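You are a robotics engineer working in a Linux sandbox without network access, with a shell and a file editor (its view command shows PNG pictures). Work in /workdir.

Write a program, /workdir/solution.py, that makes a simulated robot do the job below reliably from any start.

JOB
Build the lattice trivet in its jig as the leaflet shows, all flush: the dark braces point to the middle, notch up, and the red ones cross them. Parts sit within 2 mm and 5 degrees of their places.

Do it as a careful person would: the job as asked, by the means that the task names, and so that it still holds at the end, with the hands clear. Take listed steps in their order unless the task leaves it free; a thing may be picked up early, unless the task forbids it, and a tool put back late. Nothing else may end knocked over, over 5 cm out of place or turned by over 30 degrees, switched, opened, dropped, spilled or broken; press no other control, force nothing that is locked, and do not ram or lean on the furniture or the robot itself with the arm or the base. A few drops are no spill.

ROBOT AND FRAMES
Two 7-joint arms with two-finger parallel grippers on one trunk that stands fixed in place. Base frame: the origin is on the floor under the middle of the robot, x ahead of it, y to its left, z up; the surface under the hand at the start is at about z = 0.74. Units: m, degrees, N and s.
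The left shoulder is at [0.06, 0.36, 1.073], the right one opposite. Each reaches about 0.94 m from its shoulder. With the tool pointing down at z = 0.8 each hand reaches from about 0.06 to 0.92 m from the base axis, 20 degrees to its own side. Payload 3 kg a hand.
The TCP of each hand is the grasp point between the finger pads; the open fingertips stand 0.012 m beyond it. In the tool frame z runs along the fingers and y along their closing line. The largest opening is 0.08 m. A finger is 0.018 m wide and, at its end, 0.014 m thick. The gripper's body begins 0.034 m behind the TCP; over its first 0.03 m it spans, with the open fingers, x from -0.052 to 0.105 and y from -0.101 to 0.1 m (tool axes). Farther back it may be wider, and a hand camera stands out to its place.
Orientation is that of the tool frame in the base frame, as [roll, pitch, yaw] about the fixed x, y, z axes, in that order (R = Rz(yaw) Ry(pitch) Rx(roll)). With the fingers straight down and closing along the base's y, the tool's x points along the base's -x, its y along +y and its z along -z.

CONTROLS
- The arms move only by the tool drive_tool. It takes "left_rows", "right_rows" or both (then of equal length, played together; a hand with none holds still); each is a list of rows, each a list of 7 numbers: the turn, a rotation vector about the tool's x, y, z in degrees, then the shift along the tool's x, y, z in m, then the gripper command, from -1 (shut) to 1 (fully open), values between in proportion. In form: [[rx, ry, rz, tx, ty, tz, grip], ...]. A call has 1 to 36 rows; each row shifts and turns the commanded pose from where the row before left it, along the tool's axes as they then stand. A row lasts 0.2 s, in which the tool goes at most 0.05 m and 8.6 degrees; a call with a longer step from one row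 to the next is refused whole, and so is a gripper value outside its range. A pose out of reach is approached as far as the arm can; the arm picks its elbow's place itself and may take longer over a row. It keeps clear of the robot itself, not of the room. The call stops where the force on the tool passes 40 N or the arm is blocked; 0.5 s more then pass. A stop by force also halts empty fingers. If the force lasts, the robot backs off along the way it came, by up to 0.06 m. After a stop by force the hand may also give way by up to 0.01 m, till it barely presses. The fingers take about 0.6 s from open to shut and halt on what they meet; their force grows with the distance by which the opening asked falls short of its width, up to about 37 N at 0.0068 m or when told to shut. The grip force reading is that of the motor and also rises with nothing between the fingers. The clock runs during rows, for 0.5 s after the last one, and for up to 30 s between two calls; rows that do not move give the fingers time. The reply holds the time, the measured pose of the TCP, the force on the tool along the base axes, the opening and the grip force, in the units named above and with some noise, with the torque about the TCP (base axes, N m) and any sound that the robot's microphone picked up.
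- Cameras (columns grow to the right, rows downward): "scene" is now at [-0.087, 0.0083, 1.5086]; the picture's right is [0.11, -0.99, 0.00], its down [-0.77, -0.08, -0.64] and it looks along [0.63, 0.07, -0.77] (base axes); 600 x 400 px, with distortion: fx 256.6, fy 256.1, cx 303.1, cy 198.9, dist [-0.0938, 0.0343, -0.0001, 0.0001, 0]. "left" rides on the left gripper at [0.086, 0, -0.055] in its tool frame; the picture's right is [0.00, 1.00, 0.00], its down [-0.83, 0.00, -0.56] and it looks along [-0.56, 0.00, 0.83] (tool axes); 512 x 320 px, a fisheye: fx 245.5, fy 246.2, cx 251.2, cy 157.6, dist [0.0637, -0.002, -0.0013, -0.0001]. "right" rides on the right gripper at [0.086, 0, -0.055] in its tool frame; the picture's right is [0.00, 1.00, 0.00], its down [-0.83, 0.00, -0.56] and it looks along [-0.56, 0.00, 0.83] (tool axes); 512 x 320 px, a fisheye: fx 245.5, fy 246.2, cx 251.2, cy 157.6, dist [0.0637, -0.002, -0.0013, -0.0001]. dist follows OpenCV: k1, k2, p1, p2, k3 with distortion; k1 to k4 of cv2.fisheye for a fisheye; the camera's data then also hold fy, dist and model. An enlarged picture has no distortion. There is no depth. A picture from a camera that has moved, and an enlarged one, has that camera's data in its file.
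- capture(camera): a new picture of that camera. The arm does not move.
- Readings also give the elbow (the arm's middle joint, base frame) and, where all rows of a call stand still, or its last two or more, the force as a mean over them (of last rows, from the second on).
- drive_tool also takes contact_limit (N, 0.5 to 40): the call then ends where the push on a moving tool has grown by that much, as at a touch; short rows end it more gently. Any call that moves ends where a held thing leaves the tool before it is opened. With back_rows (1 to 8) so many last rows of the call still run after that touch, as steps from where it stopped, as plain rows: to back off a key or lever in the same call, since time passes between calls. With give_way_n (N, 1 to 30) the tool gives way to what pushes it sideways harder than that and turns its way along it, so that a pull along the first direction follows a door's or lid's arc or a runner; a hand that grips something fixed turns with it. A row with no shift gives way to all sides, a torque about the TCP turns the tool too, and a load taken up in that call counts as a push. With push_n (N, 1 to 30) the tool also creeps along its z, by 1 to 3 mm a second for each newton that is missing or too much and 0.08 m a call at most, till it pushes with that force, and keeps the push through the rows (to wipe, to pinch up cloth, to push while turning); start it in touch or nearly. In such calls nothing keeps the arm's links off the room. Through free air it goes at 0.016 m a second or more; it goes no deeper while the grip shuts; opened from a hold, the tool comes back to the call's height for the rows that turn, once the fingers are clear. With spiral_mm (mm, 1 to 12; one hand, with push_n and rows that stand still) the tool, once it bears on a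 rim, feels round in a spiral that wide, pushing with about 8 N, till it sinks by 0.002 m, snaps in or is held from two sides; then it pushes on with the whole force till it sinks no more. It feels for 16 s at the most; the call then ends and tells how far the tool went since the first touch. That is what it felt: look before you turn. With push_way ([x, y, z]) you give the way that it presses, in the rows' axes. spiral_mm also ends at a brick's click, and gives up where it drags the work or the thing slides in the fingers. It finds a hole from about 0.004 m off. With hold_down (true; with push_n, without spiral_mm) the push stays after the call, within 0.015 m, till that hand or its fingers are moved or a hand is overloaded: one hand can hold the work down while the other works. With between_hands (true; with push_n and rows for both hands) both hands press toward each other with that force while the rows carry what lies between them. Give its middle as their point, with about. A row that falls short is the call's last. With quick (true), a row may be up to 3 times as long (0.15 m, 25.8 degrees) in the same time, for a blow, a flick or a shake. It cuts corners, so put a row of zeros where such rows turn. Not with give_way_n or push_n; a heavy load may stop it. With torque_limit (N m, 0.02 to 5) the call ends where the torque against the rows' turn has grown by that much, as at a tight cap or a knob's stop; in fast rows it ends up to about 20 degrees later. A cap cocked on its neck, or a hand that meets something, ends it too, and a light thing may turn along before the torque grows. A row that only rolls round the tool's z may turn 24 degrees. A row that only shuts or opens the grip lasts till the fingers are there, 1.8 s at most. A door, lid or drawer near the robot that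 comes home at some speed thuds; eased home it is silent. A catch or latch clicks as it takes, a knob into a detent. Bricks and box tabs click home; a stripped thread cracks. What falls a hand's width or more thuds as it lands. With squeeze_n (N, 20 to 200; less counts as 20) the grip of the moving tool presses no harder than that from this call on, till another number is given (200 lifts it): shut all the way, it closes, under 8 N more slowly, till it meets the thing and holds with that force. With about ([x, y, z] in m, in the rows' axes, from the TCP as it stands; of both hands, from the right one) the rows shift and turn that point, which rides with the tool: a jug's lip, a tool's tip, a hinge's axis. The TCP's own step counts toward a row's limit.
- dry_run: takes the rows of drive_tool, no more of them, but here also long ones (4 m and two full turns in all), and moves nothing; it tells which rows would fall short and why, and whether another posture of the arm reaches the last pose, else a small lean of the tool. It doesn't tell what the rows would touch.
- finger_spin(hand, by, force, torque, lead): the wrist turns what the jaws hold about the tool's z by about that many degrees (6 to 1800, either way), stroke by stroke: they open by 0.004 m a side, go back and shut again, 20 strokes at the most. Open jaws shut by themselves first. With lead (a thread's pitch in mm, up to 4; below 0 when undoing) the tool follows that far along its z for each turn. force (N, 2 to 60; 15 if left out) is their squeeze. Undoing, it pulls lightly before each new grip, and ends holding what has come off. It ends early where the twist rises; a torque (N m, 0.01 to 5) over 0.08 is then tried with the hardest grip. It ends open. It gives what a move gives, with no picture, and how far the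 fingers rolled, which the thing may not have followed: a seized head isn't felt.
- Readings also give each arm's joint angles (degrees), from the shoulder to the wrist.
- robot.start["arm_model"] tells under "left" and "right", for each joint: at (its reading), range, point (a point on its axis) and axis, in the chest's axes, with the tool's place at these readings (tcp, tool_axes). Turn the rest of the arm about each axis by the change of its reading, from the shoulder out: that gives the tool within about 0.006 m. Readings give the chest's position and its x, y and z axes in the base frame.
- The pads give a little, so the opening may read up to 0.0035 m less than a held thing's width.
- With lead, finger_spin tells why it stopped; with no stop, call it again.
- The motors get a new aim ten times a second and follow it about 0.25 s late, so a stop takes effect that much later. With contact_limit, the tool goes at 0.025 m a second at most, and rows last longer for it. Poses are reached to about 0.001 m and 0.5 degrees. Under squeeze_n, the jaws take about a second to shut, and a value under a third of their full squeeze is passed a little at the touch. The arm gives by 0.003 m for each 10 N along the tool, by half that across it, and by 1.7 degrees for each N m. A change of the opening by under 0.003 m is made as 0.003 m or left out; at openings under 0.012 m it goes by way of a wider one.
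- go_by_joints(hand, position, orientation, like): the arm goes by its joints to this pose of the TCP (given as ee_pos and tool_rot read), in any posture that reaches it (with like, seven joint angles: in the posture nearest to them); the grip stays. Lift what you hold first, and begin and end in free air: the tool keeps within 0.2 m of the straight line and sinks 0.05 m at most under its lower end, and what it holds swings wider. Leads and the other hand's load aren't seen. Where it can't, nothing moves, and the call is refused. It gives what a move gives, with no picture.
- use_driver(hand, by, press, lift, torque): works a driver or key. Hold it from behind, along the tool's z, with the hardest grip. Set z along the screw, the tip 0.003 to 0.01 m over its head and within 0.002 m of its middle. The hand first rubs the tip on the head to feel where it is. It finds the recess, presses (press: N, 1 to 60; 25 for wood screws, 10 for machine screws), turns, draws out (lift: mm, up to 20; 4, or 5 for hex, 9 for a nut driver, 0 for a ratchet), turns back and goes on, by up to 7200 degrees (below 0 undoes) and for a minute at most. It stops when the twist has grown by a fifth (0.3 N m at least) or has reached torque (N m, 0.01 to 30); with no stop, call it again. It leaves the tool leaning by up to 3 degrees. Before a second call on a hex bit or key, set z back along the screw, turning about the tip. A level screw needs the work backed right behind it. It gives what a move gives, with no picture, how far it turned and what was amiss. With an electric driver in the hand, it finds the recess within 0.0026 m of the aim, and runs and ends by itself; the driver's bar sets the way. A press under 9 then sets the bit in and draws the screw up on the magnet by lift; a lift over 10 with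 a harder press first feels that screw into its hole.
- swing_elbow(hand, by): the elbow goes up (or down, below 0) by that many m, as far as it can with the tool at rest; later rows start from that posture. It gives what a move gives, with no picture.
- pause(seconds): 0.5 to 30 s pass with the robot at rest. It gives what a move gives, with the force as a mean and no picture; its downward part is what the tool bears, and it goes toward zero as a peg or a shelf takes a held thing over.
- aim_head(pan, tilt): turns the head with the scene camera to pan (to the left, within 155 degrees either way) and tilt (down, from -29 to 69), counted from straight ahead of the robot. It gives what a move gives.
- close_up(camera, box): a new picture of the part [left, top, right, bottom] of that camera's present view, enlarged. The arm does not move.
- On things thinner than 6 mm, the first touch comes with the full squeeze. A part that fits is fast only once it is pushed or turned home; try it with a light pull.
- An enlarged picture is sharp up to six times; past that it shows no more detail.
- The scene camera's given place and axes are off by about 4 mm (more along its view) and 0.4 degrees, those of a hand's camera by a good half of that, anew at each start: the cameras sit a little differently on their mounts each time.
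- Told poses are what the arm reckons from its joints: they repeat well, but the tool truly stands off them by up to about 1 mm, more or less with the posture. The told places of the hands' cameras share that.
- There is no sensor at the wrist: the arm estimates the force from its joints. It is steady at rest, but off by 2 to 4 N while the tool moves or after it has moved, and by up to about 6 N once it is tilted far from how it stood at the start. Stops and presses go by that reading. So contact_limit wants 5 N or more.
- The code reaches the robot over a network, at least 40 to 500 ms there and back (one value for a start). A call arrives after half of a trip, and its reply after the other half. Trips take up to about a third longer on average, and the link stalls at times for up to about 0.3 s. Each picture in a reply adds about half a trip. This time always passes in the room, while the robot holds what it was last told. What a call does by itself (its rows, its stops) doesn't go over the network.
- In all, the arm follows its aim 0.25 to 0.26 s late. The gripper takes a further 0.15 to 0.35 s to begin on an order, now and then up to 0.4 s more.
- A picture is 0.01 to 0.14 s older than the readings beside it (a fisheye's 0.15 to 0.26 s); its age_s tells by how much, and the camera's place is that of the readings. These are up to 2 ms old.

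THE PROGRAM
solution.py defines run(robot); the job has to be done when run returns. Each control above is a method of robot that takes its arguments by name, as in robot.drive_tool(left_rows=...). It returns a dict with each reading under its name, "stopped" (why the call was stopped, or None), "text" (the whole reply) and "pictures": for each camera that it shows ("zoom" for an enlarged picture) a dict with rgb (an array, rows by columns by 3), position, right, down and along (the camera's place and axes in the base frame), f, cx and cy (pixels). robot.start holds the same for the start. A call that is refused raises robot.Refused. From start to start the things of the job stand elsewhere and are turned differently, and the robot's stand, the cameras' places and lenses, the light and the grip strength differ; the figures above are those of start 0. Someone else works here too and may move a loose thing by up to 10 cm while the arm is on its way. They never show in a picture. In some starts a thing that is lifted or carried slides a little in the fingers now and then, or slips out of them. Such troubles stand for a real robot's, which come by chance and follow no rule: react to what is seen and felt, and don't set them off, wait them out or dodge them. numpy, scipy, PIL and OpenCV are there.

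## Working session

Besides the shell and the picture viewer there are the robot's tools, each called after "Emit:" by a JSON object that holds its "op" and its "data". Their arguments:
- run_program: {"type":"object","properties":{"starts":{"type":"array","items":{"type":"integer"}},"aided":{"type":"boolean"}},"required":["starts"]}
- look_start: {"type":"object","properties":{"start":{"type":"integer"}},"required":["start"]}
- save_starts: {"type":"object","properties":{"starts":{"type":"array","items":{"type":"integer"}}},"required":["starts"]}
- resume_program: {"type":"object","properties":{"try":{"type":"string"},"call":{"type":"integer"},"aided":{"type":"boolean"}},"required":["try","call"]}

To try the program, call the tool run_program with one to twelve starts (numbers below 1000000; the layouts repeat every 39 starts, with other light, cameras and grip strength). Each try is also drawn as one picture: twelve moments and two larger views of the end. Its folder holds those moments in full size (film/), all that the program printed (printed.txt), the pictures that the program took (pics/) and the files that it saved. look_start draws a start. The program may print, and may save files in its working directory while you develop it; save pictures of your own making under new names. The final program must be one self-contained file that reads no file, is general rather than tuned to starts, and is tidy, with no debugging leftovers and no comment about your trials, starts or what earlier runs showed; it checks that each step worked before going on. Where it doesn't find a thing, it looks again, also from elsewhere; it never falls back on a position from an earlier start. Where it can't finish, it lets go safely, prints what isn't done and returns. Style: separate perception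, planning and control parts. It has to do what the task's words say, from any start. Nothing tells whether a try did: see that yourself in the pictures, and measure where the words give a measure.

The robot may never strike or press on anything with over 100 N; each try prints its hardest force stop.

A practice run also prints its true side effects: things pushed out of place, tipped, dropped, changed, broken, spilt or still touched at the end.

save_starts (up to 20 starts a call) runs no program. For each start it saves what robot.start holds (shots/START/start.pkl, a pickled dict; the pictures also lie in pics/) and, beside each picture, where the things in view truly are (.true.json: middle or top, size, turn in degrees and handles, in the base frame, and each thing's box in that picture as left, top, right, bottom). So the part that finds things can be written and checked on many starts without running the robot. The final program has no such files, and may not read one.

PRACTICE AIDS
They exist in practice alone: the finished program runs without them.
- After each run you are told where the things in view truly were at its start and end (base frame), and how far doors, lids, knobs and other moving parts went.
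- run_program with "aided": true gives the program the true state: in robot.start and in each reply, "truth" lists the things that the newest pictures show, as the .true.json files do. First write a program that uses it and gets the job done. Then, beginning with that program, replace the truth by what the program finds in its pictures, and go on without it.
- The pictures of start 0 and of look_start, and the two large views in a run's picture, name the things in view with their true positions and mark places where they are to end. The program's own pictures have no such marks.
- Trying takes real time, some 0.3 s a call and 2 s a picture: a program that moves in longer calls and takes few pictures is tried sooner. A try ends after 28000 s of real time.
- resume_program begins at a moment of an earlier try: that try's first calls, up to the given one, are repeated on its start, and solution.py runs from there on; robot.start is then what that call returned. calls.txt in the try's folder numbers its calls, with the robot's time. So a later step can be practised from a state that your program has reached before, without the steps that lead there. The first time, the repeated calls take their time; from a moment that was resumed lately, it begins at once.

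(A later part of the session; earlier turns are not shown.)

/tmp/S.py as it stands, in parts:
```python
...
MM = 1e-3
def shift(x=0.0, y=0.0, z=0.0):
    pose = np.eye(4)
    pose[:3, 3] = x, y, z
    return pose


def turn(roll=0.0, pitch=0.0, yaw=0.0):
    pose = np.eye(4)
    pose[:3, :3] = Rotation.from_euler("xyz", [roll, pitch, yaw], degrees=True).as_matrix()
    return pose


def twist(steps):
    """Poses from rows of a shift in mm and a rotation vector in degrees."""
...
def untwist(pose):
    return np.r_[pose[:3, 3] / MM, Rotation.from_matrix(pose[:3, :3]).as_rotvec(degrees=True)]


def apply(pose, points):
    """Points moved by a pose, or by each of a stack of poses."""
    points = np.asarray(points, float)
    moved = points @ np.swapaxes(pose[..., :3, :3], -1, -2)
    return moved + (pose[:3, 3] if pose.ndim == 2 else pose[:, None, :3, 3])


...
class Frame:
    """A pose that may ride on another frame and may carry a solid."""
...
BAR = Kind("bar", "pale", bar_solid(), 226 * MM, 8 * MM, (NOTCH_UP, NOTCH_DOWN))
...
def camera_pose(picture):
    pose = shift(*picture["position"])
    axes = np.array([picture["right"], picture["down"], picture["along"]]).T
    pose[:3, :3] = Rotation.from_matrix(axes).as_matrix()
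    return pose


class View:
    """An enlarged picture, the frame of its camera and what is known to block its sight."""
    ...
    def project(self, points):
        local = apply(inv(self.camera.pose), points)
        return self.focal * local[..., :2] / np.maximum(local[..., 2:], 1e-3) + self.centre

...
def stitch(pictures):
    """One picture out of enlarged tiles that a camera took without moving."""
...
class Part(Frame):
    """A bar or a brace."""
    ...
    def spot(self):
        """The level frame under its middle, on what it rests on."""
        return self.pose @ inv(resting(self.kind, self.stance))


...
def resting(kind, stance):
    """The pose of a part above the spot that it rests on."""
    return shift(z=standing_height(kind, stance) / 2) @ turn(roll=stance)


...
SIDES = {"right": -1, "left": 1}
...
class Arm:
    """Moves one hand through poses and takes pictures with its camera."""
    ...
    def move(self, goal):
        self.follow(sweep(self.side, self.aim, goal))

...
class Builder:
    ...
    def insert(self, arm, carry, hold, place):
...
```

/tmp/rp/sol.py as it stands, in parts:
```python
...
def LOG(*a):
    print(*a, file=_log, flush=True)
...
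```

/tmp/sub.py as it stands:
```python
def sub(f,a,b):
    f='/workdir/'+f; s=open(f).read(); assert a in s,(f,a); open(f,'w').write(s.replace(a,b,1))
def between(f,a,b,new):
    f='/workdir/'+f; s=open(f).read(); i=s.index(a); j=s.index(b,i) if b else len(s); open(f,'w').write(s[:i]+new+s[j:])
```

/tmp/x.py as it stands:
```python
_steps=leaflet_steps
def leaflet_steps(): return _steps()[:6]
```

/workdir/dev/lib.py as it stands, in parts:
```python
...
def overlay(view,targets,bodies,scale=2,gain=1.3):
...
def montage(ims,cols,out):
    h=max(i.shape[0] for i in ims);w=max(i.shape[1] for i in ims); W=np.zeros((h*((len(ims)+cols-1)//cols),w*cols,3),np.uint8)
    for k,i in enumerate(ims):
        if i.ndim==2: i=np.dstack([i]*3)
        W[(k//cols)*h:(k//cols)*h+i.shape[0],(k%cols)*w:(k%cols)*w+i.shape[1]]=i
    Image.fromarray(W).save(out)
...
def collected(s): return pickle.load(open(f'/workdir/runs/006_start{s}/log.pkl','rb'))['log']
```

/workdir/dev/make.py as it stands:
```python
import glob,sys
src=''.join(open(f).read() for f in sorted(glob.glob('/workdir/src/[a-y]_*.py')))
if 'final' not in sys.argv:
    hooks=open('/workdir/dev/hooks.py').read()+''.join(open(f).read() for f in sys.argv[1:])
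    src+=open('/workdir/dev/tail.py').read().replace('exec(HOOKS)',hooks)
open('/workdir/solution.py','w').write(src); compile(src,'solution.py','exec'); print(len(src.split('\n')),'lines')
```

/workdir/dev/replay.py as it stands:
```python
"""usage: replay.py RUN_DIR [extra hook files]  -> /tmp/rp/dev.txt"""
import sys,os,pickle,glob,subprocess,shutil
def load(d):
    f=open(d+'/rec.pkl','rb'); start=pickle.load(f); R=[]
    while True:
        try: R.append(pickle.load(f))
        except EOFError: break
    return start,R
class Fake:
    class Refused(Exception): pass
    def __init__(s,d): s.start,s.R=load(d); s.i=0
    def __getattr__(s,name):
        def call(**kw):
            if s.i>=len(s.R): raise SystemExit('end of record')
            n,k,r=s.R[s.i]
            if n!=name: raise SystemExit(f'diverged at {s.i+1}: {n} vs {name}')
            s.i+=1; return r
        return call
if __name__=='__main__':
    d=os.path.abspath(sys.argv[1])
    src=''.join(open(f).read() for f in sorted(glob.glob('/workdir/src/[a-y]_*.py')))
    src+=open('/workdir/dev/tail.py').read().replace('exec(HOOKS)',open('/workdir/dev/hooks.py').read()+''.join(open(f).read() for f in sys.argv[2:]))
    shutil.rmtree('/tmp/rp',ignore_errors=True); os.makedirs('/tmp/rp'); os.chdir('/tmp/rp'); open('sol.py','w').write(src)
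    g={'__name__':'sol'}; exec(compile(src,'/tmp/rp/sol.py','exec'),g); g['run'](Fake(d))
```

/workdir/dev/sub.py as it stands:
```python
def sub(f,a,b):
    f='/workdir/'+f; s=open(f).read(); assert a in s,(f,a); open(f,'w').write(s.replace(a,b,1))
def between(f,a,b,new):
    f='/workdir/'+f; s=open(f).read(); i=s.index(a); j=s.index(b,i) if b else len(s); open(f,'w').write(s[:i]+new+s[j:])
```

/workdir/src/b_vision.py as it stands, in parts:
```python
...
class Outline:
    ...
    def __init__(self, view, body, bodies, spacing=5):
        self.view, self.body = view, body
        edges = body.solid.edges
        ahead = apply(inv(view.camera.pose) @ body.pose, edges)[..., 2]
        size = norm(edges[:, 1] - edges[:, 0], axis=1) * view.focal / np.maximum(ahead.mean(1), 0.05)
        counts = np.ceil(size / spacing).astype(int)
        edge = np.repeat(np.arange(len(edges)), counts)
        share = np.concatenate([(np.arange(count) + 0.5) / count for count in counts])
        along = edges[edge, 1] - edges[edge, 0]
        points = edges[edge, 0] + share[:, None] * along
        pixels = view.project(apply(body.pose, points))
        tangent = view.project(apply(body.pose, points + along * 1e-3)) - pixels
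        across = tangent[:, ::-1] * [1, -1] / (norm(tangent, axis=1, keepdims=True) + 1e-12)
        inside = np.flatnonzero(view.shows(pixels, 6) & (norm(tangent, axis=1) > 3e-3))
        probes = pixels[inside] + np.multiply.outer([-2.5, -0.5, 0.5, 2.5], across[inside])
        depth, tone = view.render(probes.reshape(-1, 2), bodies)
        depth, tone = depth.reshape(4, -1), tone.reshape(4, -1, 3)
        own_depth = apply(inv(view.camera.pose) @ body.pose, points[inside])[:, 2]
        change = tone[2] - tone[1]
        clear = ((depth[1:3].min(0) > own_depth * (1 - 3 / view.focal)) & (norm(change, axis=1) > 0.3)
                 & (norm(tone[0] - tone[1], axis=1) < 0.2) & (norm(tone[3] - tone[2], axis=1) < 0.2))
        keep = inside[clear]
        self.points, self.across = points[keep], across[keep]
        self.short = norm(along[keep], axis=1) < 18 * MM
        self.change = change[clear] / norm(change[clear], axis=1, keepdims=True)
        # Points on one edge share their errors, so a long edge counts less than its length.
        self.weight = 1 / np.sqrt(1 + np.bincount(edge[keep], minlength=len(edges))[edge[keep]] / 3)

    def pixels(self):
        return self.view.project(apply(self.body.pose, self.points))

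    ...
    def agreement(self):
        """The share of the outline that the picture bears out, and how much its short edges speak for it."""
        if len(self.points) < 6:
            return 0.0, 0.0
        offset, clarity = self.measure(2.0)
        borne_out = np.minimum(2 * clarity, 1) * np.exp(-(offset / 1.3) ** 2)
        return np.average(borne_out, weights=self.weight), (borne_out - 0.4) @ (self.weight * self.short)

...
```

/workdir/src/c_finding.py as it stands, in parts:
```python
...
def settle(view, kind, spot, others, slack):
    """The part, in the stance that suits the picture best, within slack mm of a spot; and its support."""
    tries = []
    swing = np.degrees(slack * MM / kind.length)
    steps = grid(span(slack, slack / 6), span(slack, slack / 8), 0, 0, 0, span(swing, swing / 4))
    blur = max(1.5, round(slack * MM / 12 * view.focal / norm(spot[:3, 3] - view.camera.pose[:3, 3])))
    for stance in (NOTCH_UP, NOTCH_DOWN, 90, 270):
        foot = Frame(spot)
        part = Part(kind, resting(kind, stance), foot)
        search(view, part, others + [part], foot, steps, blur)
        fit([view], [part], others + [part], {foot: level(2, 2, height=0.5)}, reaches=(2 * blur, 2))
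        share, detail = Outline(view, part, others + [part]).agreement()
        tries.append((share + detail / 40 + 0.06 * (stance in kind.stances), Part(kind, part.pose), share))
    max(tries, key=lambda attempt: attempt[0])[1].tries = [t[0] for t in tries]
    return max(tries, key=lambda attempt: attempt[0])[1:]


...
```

```bash
cd /workdir; d=$(ls -d runs/*|tail -1); echo $d; sed -n '/^PLAN/,$p' $d/dev.txt | grep -v close_up | cut -c1-200 | head -64
```

```text
runs/012_start18
PLAN lower bar 1 ('right', np.float64(0.27), array([ 450.07, -185.04]), 'pick', array([-180.  ,    0.  ,  -90.07]), 'put', array([180.  ,   0.  , -89.89]), np.float64(0.024))
      #34 t=84.5 l n=28 [280.2 661.2 998.5] [-179.6, 0.2, -150.3] F [0.0, -0.4, -0.3] w 0.0 
      #35 t=90.1 r n=24 [ 449.8 -247.9  809.9] [179.9, -0.2, -90.2] F [-0.3, -0.8, 0.9] w 0.024 
  SETTLE [0.11 0.47 0.14 0.   0.   0.08] 0 0.88 [1.71 1.23 0.16 0.24]
      #37 t=91.9 r n=2 [ 449.2 -247.9  783.2] [179.9, -0.2, -90.1] F [-0.2, 0.1, 0.8] w 0.024 
      #38 t=93.1 r n=2 [ 449.5 -248.4  777.1] [-179.9, 0.2, -89.8] F [1.2, 0.7, 0.3] w 0.024 
      #39 t=94.7 r n=4 [ 449.2 -247.1  761.5] [-179.8, 0.2, -89.8] F [1.2, -0.1, 1.1] w 0.024 
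      #40 t=96.0 r n=1 [ 449.2 -247.2  761.5] [-179.8, 0.2, -89.8] F [1.4, -0.3, 1.0] w 0.007 
      #41 t=97.3 r n=3 [ 449.4 -248.1  810.5] [-179.8, 0.1, -89.8] F [0.4, 1.1, -0.2] w 0.007 
      #42 t=101.1 r n=15 [718.2  23.4 810.4] [-179.8, 0.2, -89.8] F [-0.5, -0.5, -1.4] w 0.007 
      #43 t=102.2 r n=2 [718.6  22.6 789.8] [-179.8, 0.2, -89.8] F [-0.5, 0.4, -0.2] w 0.007 
  SIGHT hold-nominal [-0.52 -0.98 -3.91  0.16  2.85  0.04] arm [ 0.2  -0.38 -0.26 -0.01 -0.01  0.  ] part-goal [-0.97 -0.7  12.91 -0.06  2.74  0.1 ] sup 0.85 0.92 lat [0. 0. 0.]
      #45 t=104.0 r n=1 [716.5  23.4 787.9] [-179.8, 2.8, -89.8] F [0.5, -0.3, 1.1] w 0.007 
      #46 t=104.9 r n=1 [716.7  21.9 785.8] [-179.8, 2.7, -89.8] F [-0.2, -0.1, 1.1] w 0.007 
      #47 t=105.9 r n=1 [716.7  23.  784.9] [-179.9, 2.7, -89.8] F [-0.4, -0.7, 0.8] w 0.007 
  SIGHT hold-nominal [-0.38 -0.95 -3.95  0.51  2.83  0.01] arm [-0.01 -0.55 -0.34  0.01 -0.01  0.03] part-goal [ 0.36  1.22 10.64  0.3   0.15  0.12] sup 0.79 0.91 lat [0. 0. 0.]
      #49 t=107.4 r n=1 [716.4  21.7 782.1] [-179.4, 3.2, -90.3] F [-0.1, -0.6, 1.3] w 0.007 
      #50 t=108.3 r n=1 [715.8  22.  780.9] [-179.3, 2.9, -89.8] F [0.8, -1.4, 3.4] w 0.007 
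      #51 t=110.0 r n=5 [715.8  22.4 781. ] [-179.4, 2.9, -89.8] F [0.6, -0.9, 2.3] w 0.007 stopped in row 4 (right hand): the force on the tool changed by as much as was asked; the 
  SIGHT hold-nominal [-0.7  -0.99 -3.68  0.52  2.76 -0.01] arm [-0.02 -0.55 -0.05 -0.   -0.02  0.01] part-goal [-0.39  1.86  7.36 -0.15 -0.06  0.11] sup 0.79 0.92 lat [0. 0. 0.]
      #53 t=112.5 r n=1 [716.   21.7 781.3] [-179.9, 2.9, -89.8] F [0.3, -0.4, 1.5] w 0.014 
      #54 t=113.8 r n=3 [715.8  22.5 829.9] [-179.5, 2.8, -89.7] F [0.7, 0.6, -0.5] w 0.014 
  CHECK [-0.9   1.72  4.05  0.19  0.96  0.15] 0.78
PLAN lower bar 2 ('right', np.float64(0.29), array([ 519.  , -188.96]), 'pick', array([180.  ,   0.  , -87.53]), 'put', array([180.  ,   0.  , -89.89]), np.float64(0.024))
      #56 t=118.0 r n=14 [ 521.9 -252.8  811.9] [179.9, -0.3, -87.5] F [0.9, 0.9, 1.1] w 0.024 
  SETTLE [-0.5  -0.49  0.1   0.    0.    0.02] 0 0.87 [1.65 1.17 0.28 0.18]
      #58 t=119.8 r n=2 [ 521.5 -252.4  785.2] [179.9, -0.4, -87.6] F [-0.2, 0.5, 0.8] w 0.024 
      #59 t=121.2 r n=3 [ 521.  -251.6  777.6] [179.9, 0.1, -87.5] F [-0.1, 0.2, 1.1] w 0.024 
      #60 t=123.0 r n=5 [ 520.7 -251.1  761. ] [179.9, 0.1, -87.5] F [0.1, 0.6, 0.6] w 0.024 
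      #61 t=124.3 r n=1 [ 520.6 -251.2  760.9] [179.9, 0.1, -87.1] F [0.0, 0.5, 0.9] w 0.007 
      #62 t=125.7 r n=3 [ 521.2 -252.2  812.6] [179.9, -0.4, -87.6] F [1.0, -0.7, -0.8] w 0.007 
      #63 t=129.0 r n=13 [656.1  21.4 810. ] [179.7, -0.1, -89.3] F [-0.5, -1.1, -0.5] w 0.007 
      #64 t=130.1 r n=2 [656.1  21.5 788.9] [179.7, -0.1, -89.3] F [0.5, 0.3, 0.0] w 0.007 
  SIGHT hold-nominal [-0.26  1.07  0.55 -0.21  0.02 -0.05] arm [ 0.02 -0.78 -0.04 -0.25  0.13 -0.1 ] part-goal [ 1.26 -0.23 16.17 -0.69 -0.3   0.67] sup 0.84 0.87 lat [0. 0. 0.]
      #66 t=132.0 r n=1 [654.   22.5 787.5] [-179.7, -0.1, -89.8] F [0.2, -0.4, 0.1] w 0.007 
      #67 t=133.0 r n=1 [653.9  22.4 784.2] [-179.3, 0.3, -90.3] F [0.2, -0.6, 0.5] w 0.007 
      #68 t=133.9 r n=1 [655.2  21.9 783.1] [-179.8, 0.3, -89.8] F [-0.3, 0.2, 0.5] w 0.007 
  SIGHT hold-nominal [ 0.05  1.07  0.7  -0.1  -0.1  -0.02] arm [-0.04 -0.98  0.25 -0.31  0.14 -0.12] part-goal [ 1.19 -0.6  10.86 -0.12  0.01  0.23] sup 0.79 0.9 lat [0. 0. 0.]
      #70 t=135.5 r n=1 [653.2  22.2 781.3] [-179.3, 0.2, -89.8] F [-0.3, -0.4, 0.6] w 0.007 
      #71 t=136.4 r n=1 [654.6  22.3 780. ] [-179.8, 0.3, -90.3] F [-0.9, 0.0, -0.2] w 0.007 
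      #72 t=138.1 r n=5 [654.6  22.4 779.1] [-179.7, -0.3, -90.1] F [-0.6, -0.4, 0.1] w 0.007 stopped in row 5 (right hand): the force on the tool changed by as much as was asked; the 
  SIGHT hold-nominal [ 0.2   1.16  0.34 -0.23 -0.53 -0.11] arm [ 0.15 -0.91 -0.02 -0.25  0.15 -0.1 ] part-goal [ 0.92 -0.47  5.77 -0.12 -1.   -0.21] sup 0.81 0.89 lat [0. 0. 0.]
      #74 t=140.1 r n=1 [654.5  22.4 779. ] [-179.7, 0.2, -90.1] F [-0.6, -0.5, 0.5] w 0.014 
      #75 t=141.5 r n=3 [653.9  22.6 828.3] [-179.6, 0.2, -90.1] F [-0.6, 0.6, 0.6] w 0.014 
  CHECK [-0.48  0.13  2.33 -0.26  0.95 -0.48] 0.82
PLAN lower bar 3 ('left', np.float64(0.31), array([590.29, 382.75]), 'pick', array([180.  ,   0.  ,   7.57]), 'put', array([180.  ,   0.  ,  90.11]), np.float64(0.024))
      #77 t=150.2 r n=36 [ 285.6 -662.7  993.9] [179.5, 0.0, 150.8] F [0.5, 0.1, -1.1] w 0.014 
      #78 t=151.6 r n=3 [ 281.2 -663.5  995.4] [179.6, -0.1, 150.4] F [1.5, 1.0, -1.5] w 0.014 
      #79 t=152.5 r n=1 [ 279.3 -661.1  999.9] [-180.0, 0.2, 149.8] F [1.1, 0.6, -0.1] w 0.014 
      #80 t=160.5 l n=36 [647.6 396.8 814.1] [179.7, 0.0, 10.4] F [0.2, 0.1, 1.0] w 0.024 
      #81 t=162.0 l n=4 [651.8 389.8 812.1] [179.7, 0.0, 7.4] F [-0.5, 0.0, 0.2] w 0.024 
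  SETTLE [-0.43 -0.13 -0.03  0.    0.   -0.08] 180 0.95 [0.95 1.25 0.1  0.19]
Traceback (most recent call last):
  File "solution.py", line 1122, in run
    _run(rec)
    ~~~~^^^^^
  File "solution.py", line 1037, in run
    Builder(robot).build()
    ~~~~~~~~~~~~~~~~~~~~^^
  File "solution.py", line 1031, in build
    arm, hold = self.pick_up(carry)
                ~~~~~~~~~~~~^^^^^^^
  File "solution.py", line 961, in pick_up
    raise Setback(f"a {part.kind.name} is not where it was")
```

```bash
cd /workdir; cat > dev/aims.py <<'EOF'
import sys; sys.path.insert(0,'/workdir/dev')
from lib import *
import replay
np.set_printoptions(precision=2)
start,calls=replay.load(sys.argv[1]); a,b=int(sys.argv[2]),int(sys.argv[3])
class R: pass
r=R(); r.start=start
aim={s:Arm(r,s).aim for s in SIDES}; last={s:np.array(start[s+'_joint angles']) for s in SIDES}
for n,(name,kw,rep) in enumerate(calls,1):
    if name!='drive_tool': continue
    for s in SIDES:
        if s+'_rows' not in kw: continue
        old=aim[s]
        for row in kw[s+'_rows']: aim[s]=aim[s]@twist(np.r_[np.array(row[3:6])*1e3,row[:3]])
        pose=shift(*rep[s+'_ee_pos'])@turn(*rep[s+'_tool_rot']); j=np.array(rep[s+'_joint angles'])
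        if a<=n<=b: print(n,s[0],len(kw[s+'_rows']),'cmd',untwist(inv(old)@aim[s]),'err',untwist(inv(aim[s])@pose),'dj',(j-last[s]).round(1),'STOP'*('stopped' in rep['text']))
        last[s]=j
        if 'stopped' in rep['text']: aim[s]=pose
EOF
python3 dev/aims.py runs/012_start18 35 75 | sed 's/  */ /g'
```

```text
35 r 24 cmd [ 59.19 441.56 189.82 0. 0. -119.93] err [-0.11 -0.28 0.28 -0.1 0.2 0.13] dj [ 47.7 40.9 24.1 -1. 26.1 -36.9 -69.9] 
37 r 2 cmd [-0.11 0.38 26.86 0. 0. -0.08] err [ 0. -0.07 0.12 -0.1 0.2 0.11] dj [-1.9 5.3 2.6 -1. 2.7 -4.3 -2. ] 
38 r 2 cmd [-0.02 0.06 5.88 0.1 -0.2 -0.11] err [ 0.53 -0.42 0.34 -0. -0. -0.08] dj [ 0.7 1.3 -0.1 -0.2 4. -1.3 -3.7] 
39 r 4 cmd [-0.45 0.39 15.78 -0.1 0.2 0.19] err [-0.27 -0.49 0.16 0.2 -0.2 -0.27] dj [-1.3 3.1 1.8 -0.9 0.9 -2.4 -0.5] 
40 r 1 cmd [ 0. 0. -0. -0. 0. 0.] err [-0.17 -0.49 0.16 0.2 -0.2 -0.27] dj [-0.1 0. 0.1 0. 0. 0.1 0. ] 
41 r 3 cmd [ 0.53 -0.42 -48.66 -0. -0. -0.08] err [ 0.2 -0.27 -0.18 0.2 -0.1 -0.19] dj [ 4.4 -9.8 -5.8 2.4 -5.7 7.5 4.3] 
42 r 15 cmd [-271.03 -269.06 -0.16 0.2 -0.2 -0.29] err [-0.23 -0.05 0.08 0. 0. 0.1 ] dj [ 6.2 47.1 4.2 -87.4 -1.7 40.2 17.2] 
43 r 2 cmd [ 0.07 0.07 21. -0. -0. -0. ] err [ 0.57 -0.45 -0.32 0. 0. 0.1 ] dj [-0.3 2.2 0.3 -0.9 -0.1 -1.4 0. ] 
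45 r 1 cmd [ 0.16 1.97 1.93 -0.03 -2.65 0.13] err [-0.41 -0.31 -0.33 0.04 0.05 -0.01] dj [-1.1 -1. 1.4 2.5 1.5 -2.7 -1.6] 
46 r 1 cmd [ 1.05 -0.13 1.78 -0.03 -0.05 0.12] err [ 0.15 -0.37 -0.1 0.07 0.19 -0.13] dj [-0.1 0.1 0.1 0.1 0. -0.2 -0.1] 
47 r 1 cmd [-0.47 0.06 1.46 -0.03 -0.15 0.12] err [-0.43 -0.43 -0.6 -0. 0.34 -0.25] dj [ 0. 0.3 0. -0.3 0. 0.1 0.1] 
49 r 1 cmd [ 1. 0.27 2.32 0.41 -0.12 0.06] err [ 0.01 -0.39 -0.19 0.11 -0.04 0.19] dj [-0.1 -0.4 0.1 1.3 0.3 -1.6 0.1] 
50 r 1 cmd [-0.34 -0.02 1.29 -0.12 0.38 -0.44] err [ 0.11 0.25 -0.27 0.31 -0.12 0.13] dj [ 0.2 0.2 -0.1 -0.2 -0.3 0.1 -0.1] 
51 r 5 cmd [ 0.33 -0.54 8.57 -0.19 0.08 0.06] err [-0.61 0.81 -8.91 0.4 -0.2 0.07] dj [-0.1 0.1 0.1 -0.2 -0.2 0.2 0. ] STOP
53 r 1 cmd [ 0. 0. -0. 0. 0. -0.] err [ 0.68 -0.2 -0.33 -0.5 -0. 0. ] dj [-0.2 0.1 0.1 -0.5 0.1 0.7 -0.1] 
54 r 3 cmd [ -2.48 -0.51 -48.93 0. -0. 0. ] err [-0.09 0. 0.1 -0.1 0.1 -0.1 ] dj [ 0.2 -5.3 -0.1 2.3 -0.7 2.8 0.5] 
56 r 14 cmd [274.23 195.62 3.9 -0.66 2.89 -2.28] err [ 0.97 -0.67 -1.71 -0.1 0.3 -0.03] dj [-10.8 -36.6 -3.7 70.4 -1.1 -31.8 -19.4] 
58 r 2 cmd [-0.5 0.46 26.9 -0. 0. -0.02] err [ 1.05 -0.74 -1.91 -0.1 0.4 0.09] dj [-1. 4.3 1.4 -0.9 1.2 -3.5 -0.8] 
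59 r 3 cmd [-1.11 0.73 7.9 0.1 -0.4 -0.09] err [ 1.32 -1.01 -2.21 -0.2 0.3 0.08] dj [-1.1 1.3 1.2 -0.2 1. -1.1 -1. ] 
60 r 5 cmd [-0.2 0.25 16.31 0.1 0.1 0.01] err [ 1.13 -0.96 -1.92 -0.3 0.2 0.07] dj [-0.7 2.7 0.9 -0.7 0.4 -2.1 -0.3] 
61 r 1 cmd [ 0. 0. 0. 0. -0. -0.] err [ 1.23 -0.86 -1.82 -0.3 0.2 -0.33] dj [-0.1 0.1 0. 0. -0.1 0. -0.3] 
62 r 3 cmd [ 1.16 -1.13 -51.21 -0.2 0.3 0.08] err [ 0.84 -0.45 -2.31 -0.1 0.4 0.09] dj [ 2.2 -8.6 -2.8 1.9 -3.4 6.7 3.2] 
63 r 13 cmd [-267.78 -147.05 0.39 -0.1 -0.1 1.97] err [ 1.14 -0.11 -0.1 -0.2 0.2 -0.18] dj [ 15.4 29.9 2.2 -54.9 0.2 25.1 21.7] 
64 r 2 cmd [ 0.04 -0.04 21. 0. 0. 0. ] err [ 1.04 -0.11 0. -0.2 0.2 -0.18] dj [-0.2 2.3 0.3 -0.7 -0.1 -1.6 0. ] 
66 r 1 cmd [-0.63 1.83 2.18 0.76 -0.22 0.64] err [ 0.66 0.14 -0.78 -0.36 0.42 -0.32] dj [ 0.4 -0.2 -0.2 0.8 -0.1 -1. 0.8] 
67 r 1 cmd [ 0.38 -0.25 2.58 0.16 -0.22 0.14] err [ 0.39 0.52 -0.06 -0.11 0.24 0.04] dj [ 0. 0.1 0.1 0.5 0.3 -1.3 0.3] 
68 r 1 cmd [ 0.29 -0.36 0.98 -0.24 0.18 -0.36] err [ 0.61 -0.4 0.07 -0.37 0.06 -0.1 ] dj [-0.4 0.3 0.3 -0.6 0. 0.7 -0.7] 
70 r 1 cmd [-0.43 1.15 1.66 0.2 0.05 0.19] err [ 0.75 0.46 0.19 -0.08 0.1 -0.29] dj [ 0.3 -0.1 -0.2 0.7 -0.2 -0.9 0.3] 
71 r 1 cmd [-0.13 -0.84 1.57 -0.3 -0.05 0.19] err [ 0.78 -0.08 -0.06 -0.28 0.05 0.02] dj [-0.2 0.5 0.1 -0.9 0.3 0.8 0.2] 
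72 r 5 cmd [-0.01 0.52 8.76 0.2 0.05 -0.31] err [ 0.71 -0.62 -7.91 -0.38 0.6 0.13] dj [ 0.3 0.2 -0.2 -0.2 -0.5 0.2 0.4] STOP
74 r 1 cmd [-0. 0. 0. -0. 0. -0.] err [-0. 0.1 0.1 0. -0.5 0. ] dj [-0.3 -0.1 0.3 0.3 0.3 -0.5 -0.4] 
75 r 3 cmd [ 0.26 -0.26 -49. -0. -0. 0. ] err [-0.2 0.7 -0.2 0.1 -0.5 0. ] dj [ 0. -5.5 0. 1.7 -0.7 3.7 0.4] 
```

```bash
cd /workdir; cat > /tmp/y.py <<'EOF'
def _run2(robot):
    a=Arm(robot,'right'); l=Arm(robot,'left'); l.move(l.rest)
    def step(tag,*rows,**kw):
        r=robot.drive_tool(right_rows=[[*map(float,s[3:]),*[v*1e-3 for v in s[:3]],1.0] for s in rows],**kw); a.reply=r
        for s in rows: a.aim=a.aim@twist(s)
        LOG('S',tag,untwist(inv(base)@a.aim),untwist(inv(base)@a.pose))
    base=shift(.66,.02,.83)@turn(180,0,-90); a.move(base)
    for ax in (3,4,5):
        for k in range(8): step(f'A{ax}',np.eye(6)[ax]*.12)
        step(f'A{ax}',np.eye(6)[ax]*-.96)
    for k in range(8): step('B',[0,0,0,.12,1.5*(-1)**k,0])
    step('B',[0,0,0,-.96,0,0])
    for k in range(8): step('B2',[0,0,0,1.5*(-1)**k,0,.12])
    step('B2',[0,0,0,0,0,-.96])
    for k in range(8): step('C',[0,.25,0,0,0,0])
    step('C',[0,-2,0,0,0,0])
    for k in range(8): step('D',[0,.25,3*(-1)**k,0,0,0])
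    step('D',[0,-2,0,0,0,0])
    for k in range(8): step('E',[0,.25*(1 if k<4 else -1),2.5,0,0,0])
    for k in range(8): step('F',[0,0,-4,1.5,0,0],[.25*(1 if k<4 else -1),0,4,-1.5,0,0])
    for k in range(8): step('G',[-1,-1,-4,1.5,1.5,1.5],[1,1+.25*(1 if k<4 else -1),4,-1.5,-1.5,-1.5+.12*(1 if k<4 else -1)])
run=_run2
EOF
python3 dev/make.py /tmp/y.py
```

```text
1146 lines
```

Emit:
{"op": "run_program", "data": {"starts": [18]}}

```text
start 18: the program ran to its end; ended at 96 s after 89 calls; force stops 0; side effects: none; picture: runs/013_start18/film.png
truly, at the start (base frame, m): 
truly, at the end (base frame, m):
```

```bash
cd /workdir; d=$(ls -d runs/*|tail -1); grep '^S' $d/dev.txt | sed 's/  */ /g; s/\[ /[/g'
```

```text
S A3 [-0. 0. 0. 0.12 0. 0. ] [0.1 0.1 0.3 0. -0.2 0. ]
S A3 [-0. 0. 0. 0.24 0. 0. ] [0.2 0.1 0.3 0. -0.2 0. ]
S A3 [-0. 0. 0. 0.36 0. 0. ] [0.2 0.3 0.4 0.5 -0.2 0. ]
S A3 [-0. 0. 0. 0.48 0. 0. ] [0.2 0.2 0.3 0.5 -0.2 0. ]
S A3 [-0. 0. 0. 0.6 0. 0. ] [0.2 0.2 0.3 0.5 -0.2 0. ]
S A3 [-0. 0. 0. 0.72 0. 0. ] [0.2 0.2 0.3 0.5 -0.2 0. ]
S A3 [-0. 0. 0. 0.84 0. 0. ] [0.2 0.4 0.3 1. -0.2 0. ]
S A3 [-0. 0. 0. 0.96 0. 0. ] [0.2 0.3 0.4 0.9 -0.2 0. ]
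S A3 [-0. 0. 0. -0. -0. 0.] [-0.1 0.1 0. 0.2 -0.2 -0.1]
S A4 [-0. 0. 0. -0. 0.12 0. ] [0.1 0.3 0.3 0.1 -0.2 0. ]
S A4 [-0. 0. 0. -0. 0.24 0. ] [0.1 0.2 0.2 0.1 0.4 -0. ]
S A4 [-0. 0. 0. -0. 0.36 0. ] [0. 0.3 0.2 0.1 0.4 -0. ]
S A4 [-0. 0. 0. -0. 0.48 0. ] [0. 0.3 0.2 0.1 0.3 -0. ]
S A4 [-0. 0. 0. -0. 0.6 0. ] [0. 0.3 0.2 0.1 0.3 -0. ]
S A4 [-0. 0. 0. -0. 0.72 0. ] [-0.1 0.3 0.2 0.1 0.8 -0. ]
S A4 [-0. 0. 0. -0. 0.84 0. ] [-0.1 0.3 0.2 0.1 0.9 -0. ]
S A4 [-0. 0. 0. -0. 0.96 0. ] [-0.1 0.3 0.2 0.2 0.8 -0. ]
S A4 [-0. 0. 0. -0. -0. 0.] [-0.3 0.3 0.3 0.2 -0. -0.1]
S A5 [-0. 0. 0. -0. -0. 0.12] [-0.2 0.4 0.3 0.1 -0. 0. ]
S A5 [-0. 0. 0. -0. -0. 0.24] [-0.2 0.4 0.3 0.1 -0. 0. ]
S A5 [-0. 0. 0. -0. -0. 0.36] [-0.2 0.4 0.3 0.1 0. 0.5]
S A5 [-0. 0. 0. -0. -0. 0.48] [-0.2 0.4 0.3 0.1 0. 0.5]
S A5 [-0. 0. 0. -0. -0. 0.6] [-0.2 0.4 0.3 0.1 0. 0.5]
S A5 [-0. 0. 0. -0. -0. 0.72] [-0.2 0.4 0.3 0.1 0. 0.5]
S A5 [-0. 0. 0. -0. -0. 0.84] [-0.2 0.4 0.3 0.1 0. 0.9]
S A5 [-0. 0. 0. -0. -0. 0.96] [-0.2 0.3 0.3 0.2 0. 1. ]
S A5 [-0. 0. 0. -0. -0. 0.] [-0.2 0.3 0.3 0.2 -0. -0.1]
S B [-0. 0. 0. 0.12 1.5 0. ] [-0.2 0.4 0.3 0.1 1.4 -0. ]
S B [-0. 0. 0. 0.24 -0. -0. ] [-0.1 0.2 0.2 0.2 -0.1 0. ]
S B [-0. 0. 0. 0.36 1.5 0. ] [-0.3 0.1 0.2 0.1 1.4 -0. ]
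S B [-0. 0. 0. 0.48 0. -0.01] [0.2 0. 0.3 0.5 0.1 -0. ]
S B [-0. 0. 0. 0.6 1.5 0. ] [0.1 0. 0.1 0.4 1.4 -0. ]
S B [-0. 0. 0. 0.72 0. -0.01] [0.4 0.2 0.5 0.9 0.1 -0. ]
S B [-0. 0. 0. 0.84 1.5 0. ] [0. 0. 0.2 0.9 1.6 -0.01]
S B [-0. 0. 0. 0.96 0. -0.01] [0.1 0.3 0.6 0.9 0.2 0.1]
S B [-0. 0. 0. -0. 0. -0.01] [-0.2 0. 0.1 -0.1 -0.3 -0. ]
S B2 [-0. 0. 0. 1.5 -0. 0.11] [0. 0.2 0.2 1.5 -0.3 0. ]
S B2 [-0. 0. 0. -0. -0. 0.23] [-0.1 0.1 0.3 -0.1 -0.3 -0. ]
S B2 [-0. 0. 0. 1.5 -0. 0.35] [0. 0.2 0.1 1.5 -0.29 0.5 ]
S B2 [-0. 0. 0. -0. -0.01 0.47] [-0.2 0.2 0.2 0.1 -0.3 0.5]
S B2 [-0. 0. 0. 1.5 -0. 0.59] [0.3 0.4 0.3 1.7 -0.29 0.5 ]
S B2 [-0. 0. 0. -0. -0.01 0.71] [0.2 0. 0.5 -0.2 -0.2 0.5]
S B2 [-0. 0. 0. 1.5 -0. 0.83] [0.6 0.4 -0.4 1.5 -0.19 0.9 ]
S B2 [-0. 0. 0. -0. -0.01 0.95] [0.2 0.1 0. -0.1 -0.2 0.9]
S B2 [-0. 0. 0. -0. -0.01 -0.01] [0.1 0. -0.2 -0. -0.2 0. ]
S C [0. 0.25 -0. -0. -0.01 -0.01] [0.1 0. -0.1 -0. -0.2 0. ]
S C [0. 0.5 -0. -0. -0.01 -0.01] [0.1 0. -0.1 -0. -0.2 0. ]
S C [0. 0.75 -0. -0. -0.01 -0.01] [0.1 0. -0.1 -0. -0.2 0. ]
S C [0. 1. -0. -0. -0.01 -0.01] [0.2 0.6 0. -0. -0.2 0. ]
S C [0. 1.25 -0. -0. -0.01 -0.01] [0.2 0.7 0.1 -0. -0.2 0. ]
S C [0. 1.5 -0. -0. -0.01 -0.01] [0.2 0.6 0.1 -0. -0.2 0. ]
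S C [0. 1.75 -0. -0. -0.01 -0.01] [0.2 1.8 0. -0. -0.2 0. ]
S C [0. 2. -0. -0. -0.01 -0.01] [0.2 1.7 0. -0. -0.2 0. ]
S C [-0. 0. 0. -0. -0.01 -0.01] [0.2 -0.3 0. -0.1 -0.2 -0. ]
S D [-0. 0.25 3. -0. -0.01 -0.01] [0.1 -0.5 3.5 -0. -0.2 0. ]
S D [0. 0.5 -0. -0. -0.01 -0.01] [0.1 -0.6 0.5 -0.1 -0.2 -0. ]
S D [-0. 0.75 3. -0. -0.01 -0.01] [0.2 -0.1 3.2 -0. -0.2 0. ]
S D [0. 1. -0. -0. -0.01 -0.01] [0.3 0. 0.2 -0.1 -0.2 -0. ]
S D [-0. 1.25 3. -0. -0.01 -0.01] [0.3 1.2 3.4 -0. -0.2 0. ]
S D [0. 1.5 -0. -0. -0.01 -0.01] [0.4 1. 0. -0.1 -0.2 -0. ]
S D [-0. 1.75 3. -0. -0.01 -0.01] [0.3 0.8 3.2 -0. -0.2 0. ]
S D [0. 2. -0. -0. -0.01 -0.01] [0.2 1. 0. -0.1 -0.2 -0. ]
S D [-0. 0. 0. -0. -0.01 -0.01] [0.3 -0.8 -0.1 -0.1 -0.2 -0. ]
S E [-0. 0.25 2.5 -0. -0.01 -0.01] [0. -0.9 2.4 -0. -0.2 0. ]
S E [-0. 0.5 5. -0. -0.01 -0.01] [0.2 -0.8 5.2 -0. -0.2 0. ]
S E [-0. 0.75 7.5 -0. -0.01 -0.01] [0.3 -0.3 7.7 -0.1 -0.2 -0. ]
S E [-0. 1. 10. -0. -0.01 -0.01] [0.4 -0.1 10. -0.1 -0.2 -0. ]
S E [-0. 0.75 12.5 -0. -0.01 -0.01] [0.6 -0.3 12.9 -0.1 -0.2 -0. ]
S E [-0. 0.5 15. -0. -0.01 -0.01] [0.4 -0.3 15.3 -0.1 -0.2 -0. ]
S E [-0. 0.25 17.5 -0. -0.01 -0.01] [0.5 -0.4 17.4 -0. -0.2 0. ]
S E [-0. 0. 20. -0. -0.01 -0.01] [0.3 -0.5 19.7 -0. -0.2 0. ]
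S F [0.25 -0.1 20. -0. -0.01 -0.01] [0.3 -0.6 20.3 -0. -0.2 0. ]
S F [0.5 -0.21 20. -0. -0.01 -0.01] [1.1 -0.5 19.8 -0. -0.2 0. ]
S F [0.75 -0.31 20. -0. -0.01 -0.01] [0.9 -1. 19.6 -0.1 -0.3 -0. ]
S F [1. -0.42 19.99 -0. -0.01 -0.01] [1.3 -1.4 20.6 0. -0. 0.1]
S F [0.75 -0.52 19.99 -0. -0.01 -0.01] [0.9 -0.9 19.7 0.1 0. 0.1]
S F [0.5 -0.63 19.99 -0. -0.01 -0.01] [0.6 -0.9 20.2 0.2 -0.1 0.1]
S F [0.25 -0.73 19.99 -0. -0.01 -0.01] [0.1 -1.7 20.3 0. -0.1 0.1]
S F [-0. -0.84 19.99 -0. -0.01 -0.01] [0.5 -1.5 19.9 0.1 -0.2 0.1]
S G [0.07 -0.67 19.99 0. -0.01 0.11] [0.3 -1.3 20.2 0.1 -0.2 0. ]
S G [0.14 -0.49 20. 0. -0.02 0.23] [0.4 -1.6 20.2 0. -0.1 0.4]
S G [0.21 -0.32 20. 0. -0.02 0.35] [0.3 -1.1 20.1 0. -0.1 0.4]
S G [0.29 -0.15 20.01 0.01 -0.02 0.47] [0.5 -1.3 21.4 0. -0.1 0.7]
S G [0.37 -0.47 20. 0. -0.02 0.35] [0.1 -1.7 20.5 0. -0.2 0.2]
S G [0.46 -0.8 19.99 0. -0.02 0.23] [0.6 -1.4 20.5 0. -0.2 0.2]
S G [0.55 -1.13 19.98 0. -0.01 0.11] [0.5 -2.1 20.5 0.3 0. 0.1]
S G [0.64 -1.45 19.97 -0. -0.01 -0.01] [0.1 -2.4 20.1 0.2 -0.1 -0.1]
```

```bash
cd /workdir; cat > /tmp/t11.py <<'EOF'
import sys; sys.path.insert(0,'/workdir/dev')
from lib import *
ims=[]
for s in (18,2,13):
    L=collected(s); cam=Frame(camera_pose(L[1]['pic'])); v=View(stitch([L[k]['pic'] for k in(2,3,4)]),cam)
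    jp,lp,E,P=pickle.load(open(f'/workdir/dev/layout{s}.pkl','rb'))
    parts=[Part(BAR,p) for n,p in P if n=='bar' and p[1,3]>jp[1,3]]
    parts=[Part(BAR,p.spot@resting(BAR,180)) for p in parts]
    im=overlay(v,parts,parts,scale=3); px=np.vstack([v.project(apply(p.pose,p.spine)) for p in parts])*3
    a=np.maximum(px.min(0).astype(int)-30,0); b=px.max(0).astype(int)+30; ims.append(im[a[1]:b[1],a[0]:b[0]])
montage(ims[:2],2,'/tmp/a.png')
EOF
python3 /tmp/t11.py
```

```text
(no output)
```

View /tmp/a.png

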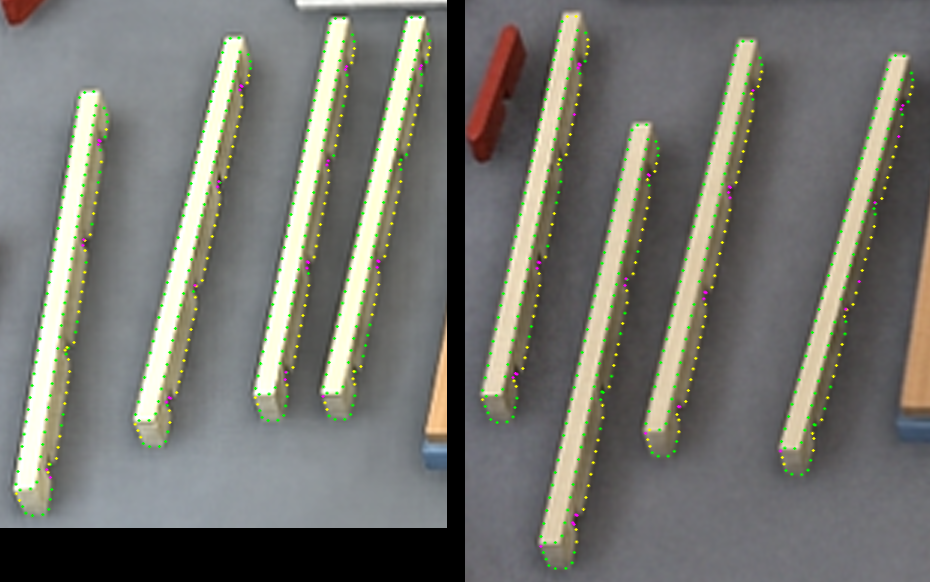

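```bash
cd /workdir; python3 - <<'EOF'
exec(open('/workdir/dev/sub.py').read())
sub('src/b_vision.py','''        self.short = norm(along[keep], axis=1) < 18 * MM
''','')
sub('src/b_vision.py','and how much its short edges speak for it','and how much its crosswise edges speak for it')
sub('src/b_vision.py','''        return np.average(borne_out, weights=self.weight), (borne_out - 0.4) @ (self.weight * self.short)''','''        lengthwise = self.view.project(apply(self.body.pose, self.points + [MM, 0, 0])) - self.pixels()
        crosswise = np.abs((lengthwise * self.across).sum(1)) > 0.6 * norm(lengthwise, axis=1)
        return np.average(borne_out, weights=self.weight), (borne_out - 0.5) @ (self.weight * crosswise)''')
sub('src/c_finding.py','detail / 40','detail / 25')
EOF
python3 /tmp/t3.py | cut -d']' -f3; python3 dev/replay.py runs/011_start18 /tmp/x.py 2>&1 | tail -1; grep SETTLE /tmp/rp/dev.txt
```

```text
 0.7483 16 r2:0.99/0.21 r2:0.97/0.38 r2:0.96/0.44 r2:0.98/0.32 b2:0.76/0.28 b2:0.80/0.58 b2:0.81/0.26 b0:0.93/0.49 b0:0.92/0.66 b2:0.80/0.37 b0:0.91/0.70 b0:0.91/0.26 d0:0.80/0.25 d0:0.99/0.22 d0:0.94/0.22 d0:0.99/0.20 6.7
 0.7542 16 r2:0.99/0.29 r2:0.99/0.18 r2:0.99/0.30 r2:0.98/0.35 b2:0.71/0.21 b0:0.84/0.23 b2:0.68/0.16 b2:0.75/0.29 b2:0.72/0.16 b0:0.90/0.13 b0:0.87/0.28 b0:0.95/0.03 d0:0.95/0.24 d0:0.93/0.31 d0:0.97/0.12 d0:0.95/0.08 6.6
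 0.7486 16 r2:0.99/0.36 r2:0.99/0.25 r2:1.00/0.21 r2:0.98/0.42 b2:0.69/0.28 b2:0.93/0.31 b2:0.72/0.38 b2:0.80/0.20 b0:0.94/0.43 b0:0.92/0.37 b0:0.94/0.27 b0:0.93/0.35 d0:0.98/0.32 d0:0.98/0.32 d0:0.90/0.22 d0:0.93/0.29 6.6
 0.7575 16 r2:0.99/0.31 r2:0.99/0.23 r2:0.99/0.41 r2:0.99/0.35 b2:0.72/0.25 b2:0.78/0.29 b0:0.96/0.65 b2:0.77/0.27 b2:0.96/0.56 b0:0.96/0.37 b0:0.92/0.09 b0:0.96/0.21 d0:0.95/0.32 d0:0.98/0.24 d0:0.90/0.26 d0:0.97/0.10 6.2
 0.754 16 r2:0.99/0.25 r2:0.99/0.37 r2:0.99/0.43 r2:0.99/0.48 b2:0.75/0.42 b2:0.78/0.30 b2:0.66/0.26 b2:0.84/0.27 b0:0.94/0.42 b0:0.91/0.44 b0:0.95/0.39 b0:0.96/0.29 d0:0.97/0.36 d0:0.99/0.32 d0:0.98/0.29 d0:0.95/0.23 6.6
 0.7447 16 r2:0.96/0.22 r2:0.99/0.35 r2:0.99/0.41 r2:0.98/0.43 b2:0.74/0.29 b0:0.89/0.61 b0:0.92/0.61 b2:0.80/0.25 b2:0.93/0.59 b2:0.82/0.30 b0:0.94/0.64 b0:0.94/0.44 d0:0.91/0.27 d0:0.98/0.35 d0:0.95/0.28 d0:0.97/0.30 6.5
 0.7509 9 b2:0.71/0.27 b0:0.90/0.50 b0:0.94/0.25 b0:0.92/0.20 b0:0.63/0.09 d0:0.95/0.24 d0:0.96/0.19 d0:0.90/0.13 d0:0.93/0.22 5.3
 0.7531 9 b2:0.69/0.22 b0:0.91/0.03 b0:0.92/0.21 b0:0.95/0.19 b0:0.86/0.19 d0:0.92/0.24 d0:0.96/0.31 d0:0.89/0.11 d0:0.92/0.24 5.3
 0.7526 16 r2:0.98/0.30 r2:0.99/0.29 r2:0.98/0.36 r2:0.99/0.24 b2:0.74/0.30 b2:0.94/0.51 b2:0.87/0.59 b2:0.88/0.55 b0:0.92/0.65 b0:0.91/0.61 b0:0.93/0.42 b0:0.93/0.31 d0:0.96/0.13 d0:0.96/0.23 d0:0.96/0.23 d0:0.96/0.28 6.4
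 0.7525 16 r2:0.99/0.31 r2:0.99/0.39 r2:0.99/0.48 r2:0.98/0.40 b2:0.62/0.19 b2:0.67/0.28 b2:0.74/0.22 b2:0.68/0.22 b0:0.91/0.30 b1:0.80/0.05 b0:0.91/0.46 b0:0.90/0.47 d0:0.98/0.38 d0:0.95/0.31 d0:0.96/0.29 d0:0.98/0.26 6.9
 0.7475 16 r2:0.99/0.47 r2:0.99/0.41 r2:0.99/0.45 r2:0.97/0.33 b2:0.76/0.27 b2:0.73/0.15 b2:0.74/0.28 b2:0.73/0.20 b0:0.88/0.50 b0:0.94/0.41 b0:0.95/0.22 b0:0.92/0.47 d0:0.99/0.22 d0:0.97/0.38 d0:0.98/0.28 d0:0.99/0.30 6.9
 0.7403 16 r2:0.99/0.35 r2:0.99/0.32 r2:0.99/0.23 r2:0.97/0.35 b2:0.69/0.33 b2:0.64/0.18 b0:0.87/0.48 b2:0.70/0.34 b0:0.86/0.31 b2:0.80/0.32 b0:0.88/0.43 b0:0.85/0.10 d0:0.96/0.26 d0:0.93/0.25 d0:0.98/0.24 d0:0.96/0.23 6.4

  SETTLE [0.1  0.28 0.02 0.   0.   0.11] 0 0.88 [ 1.37  1.11 -0.13 -0.12]
```

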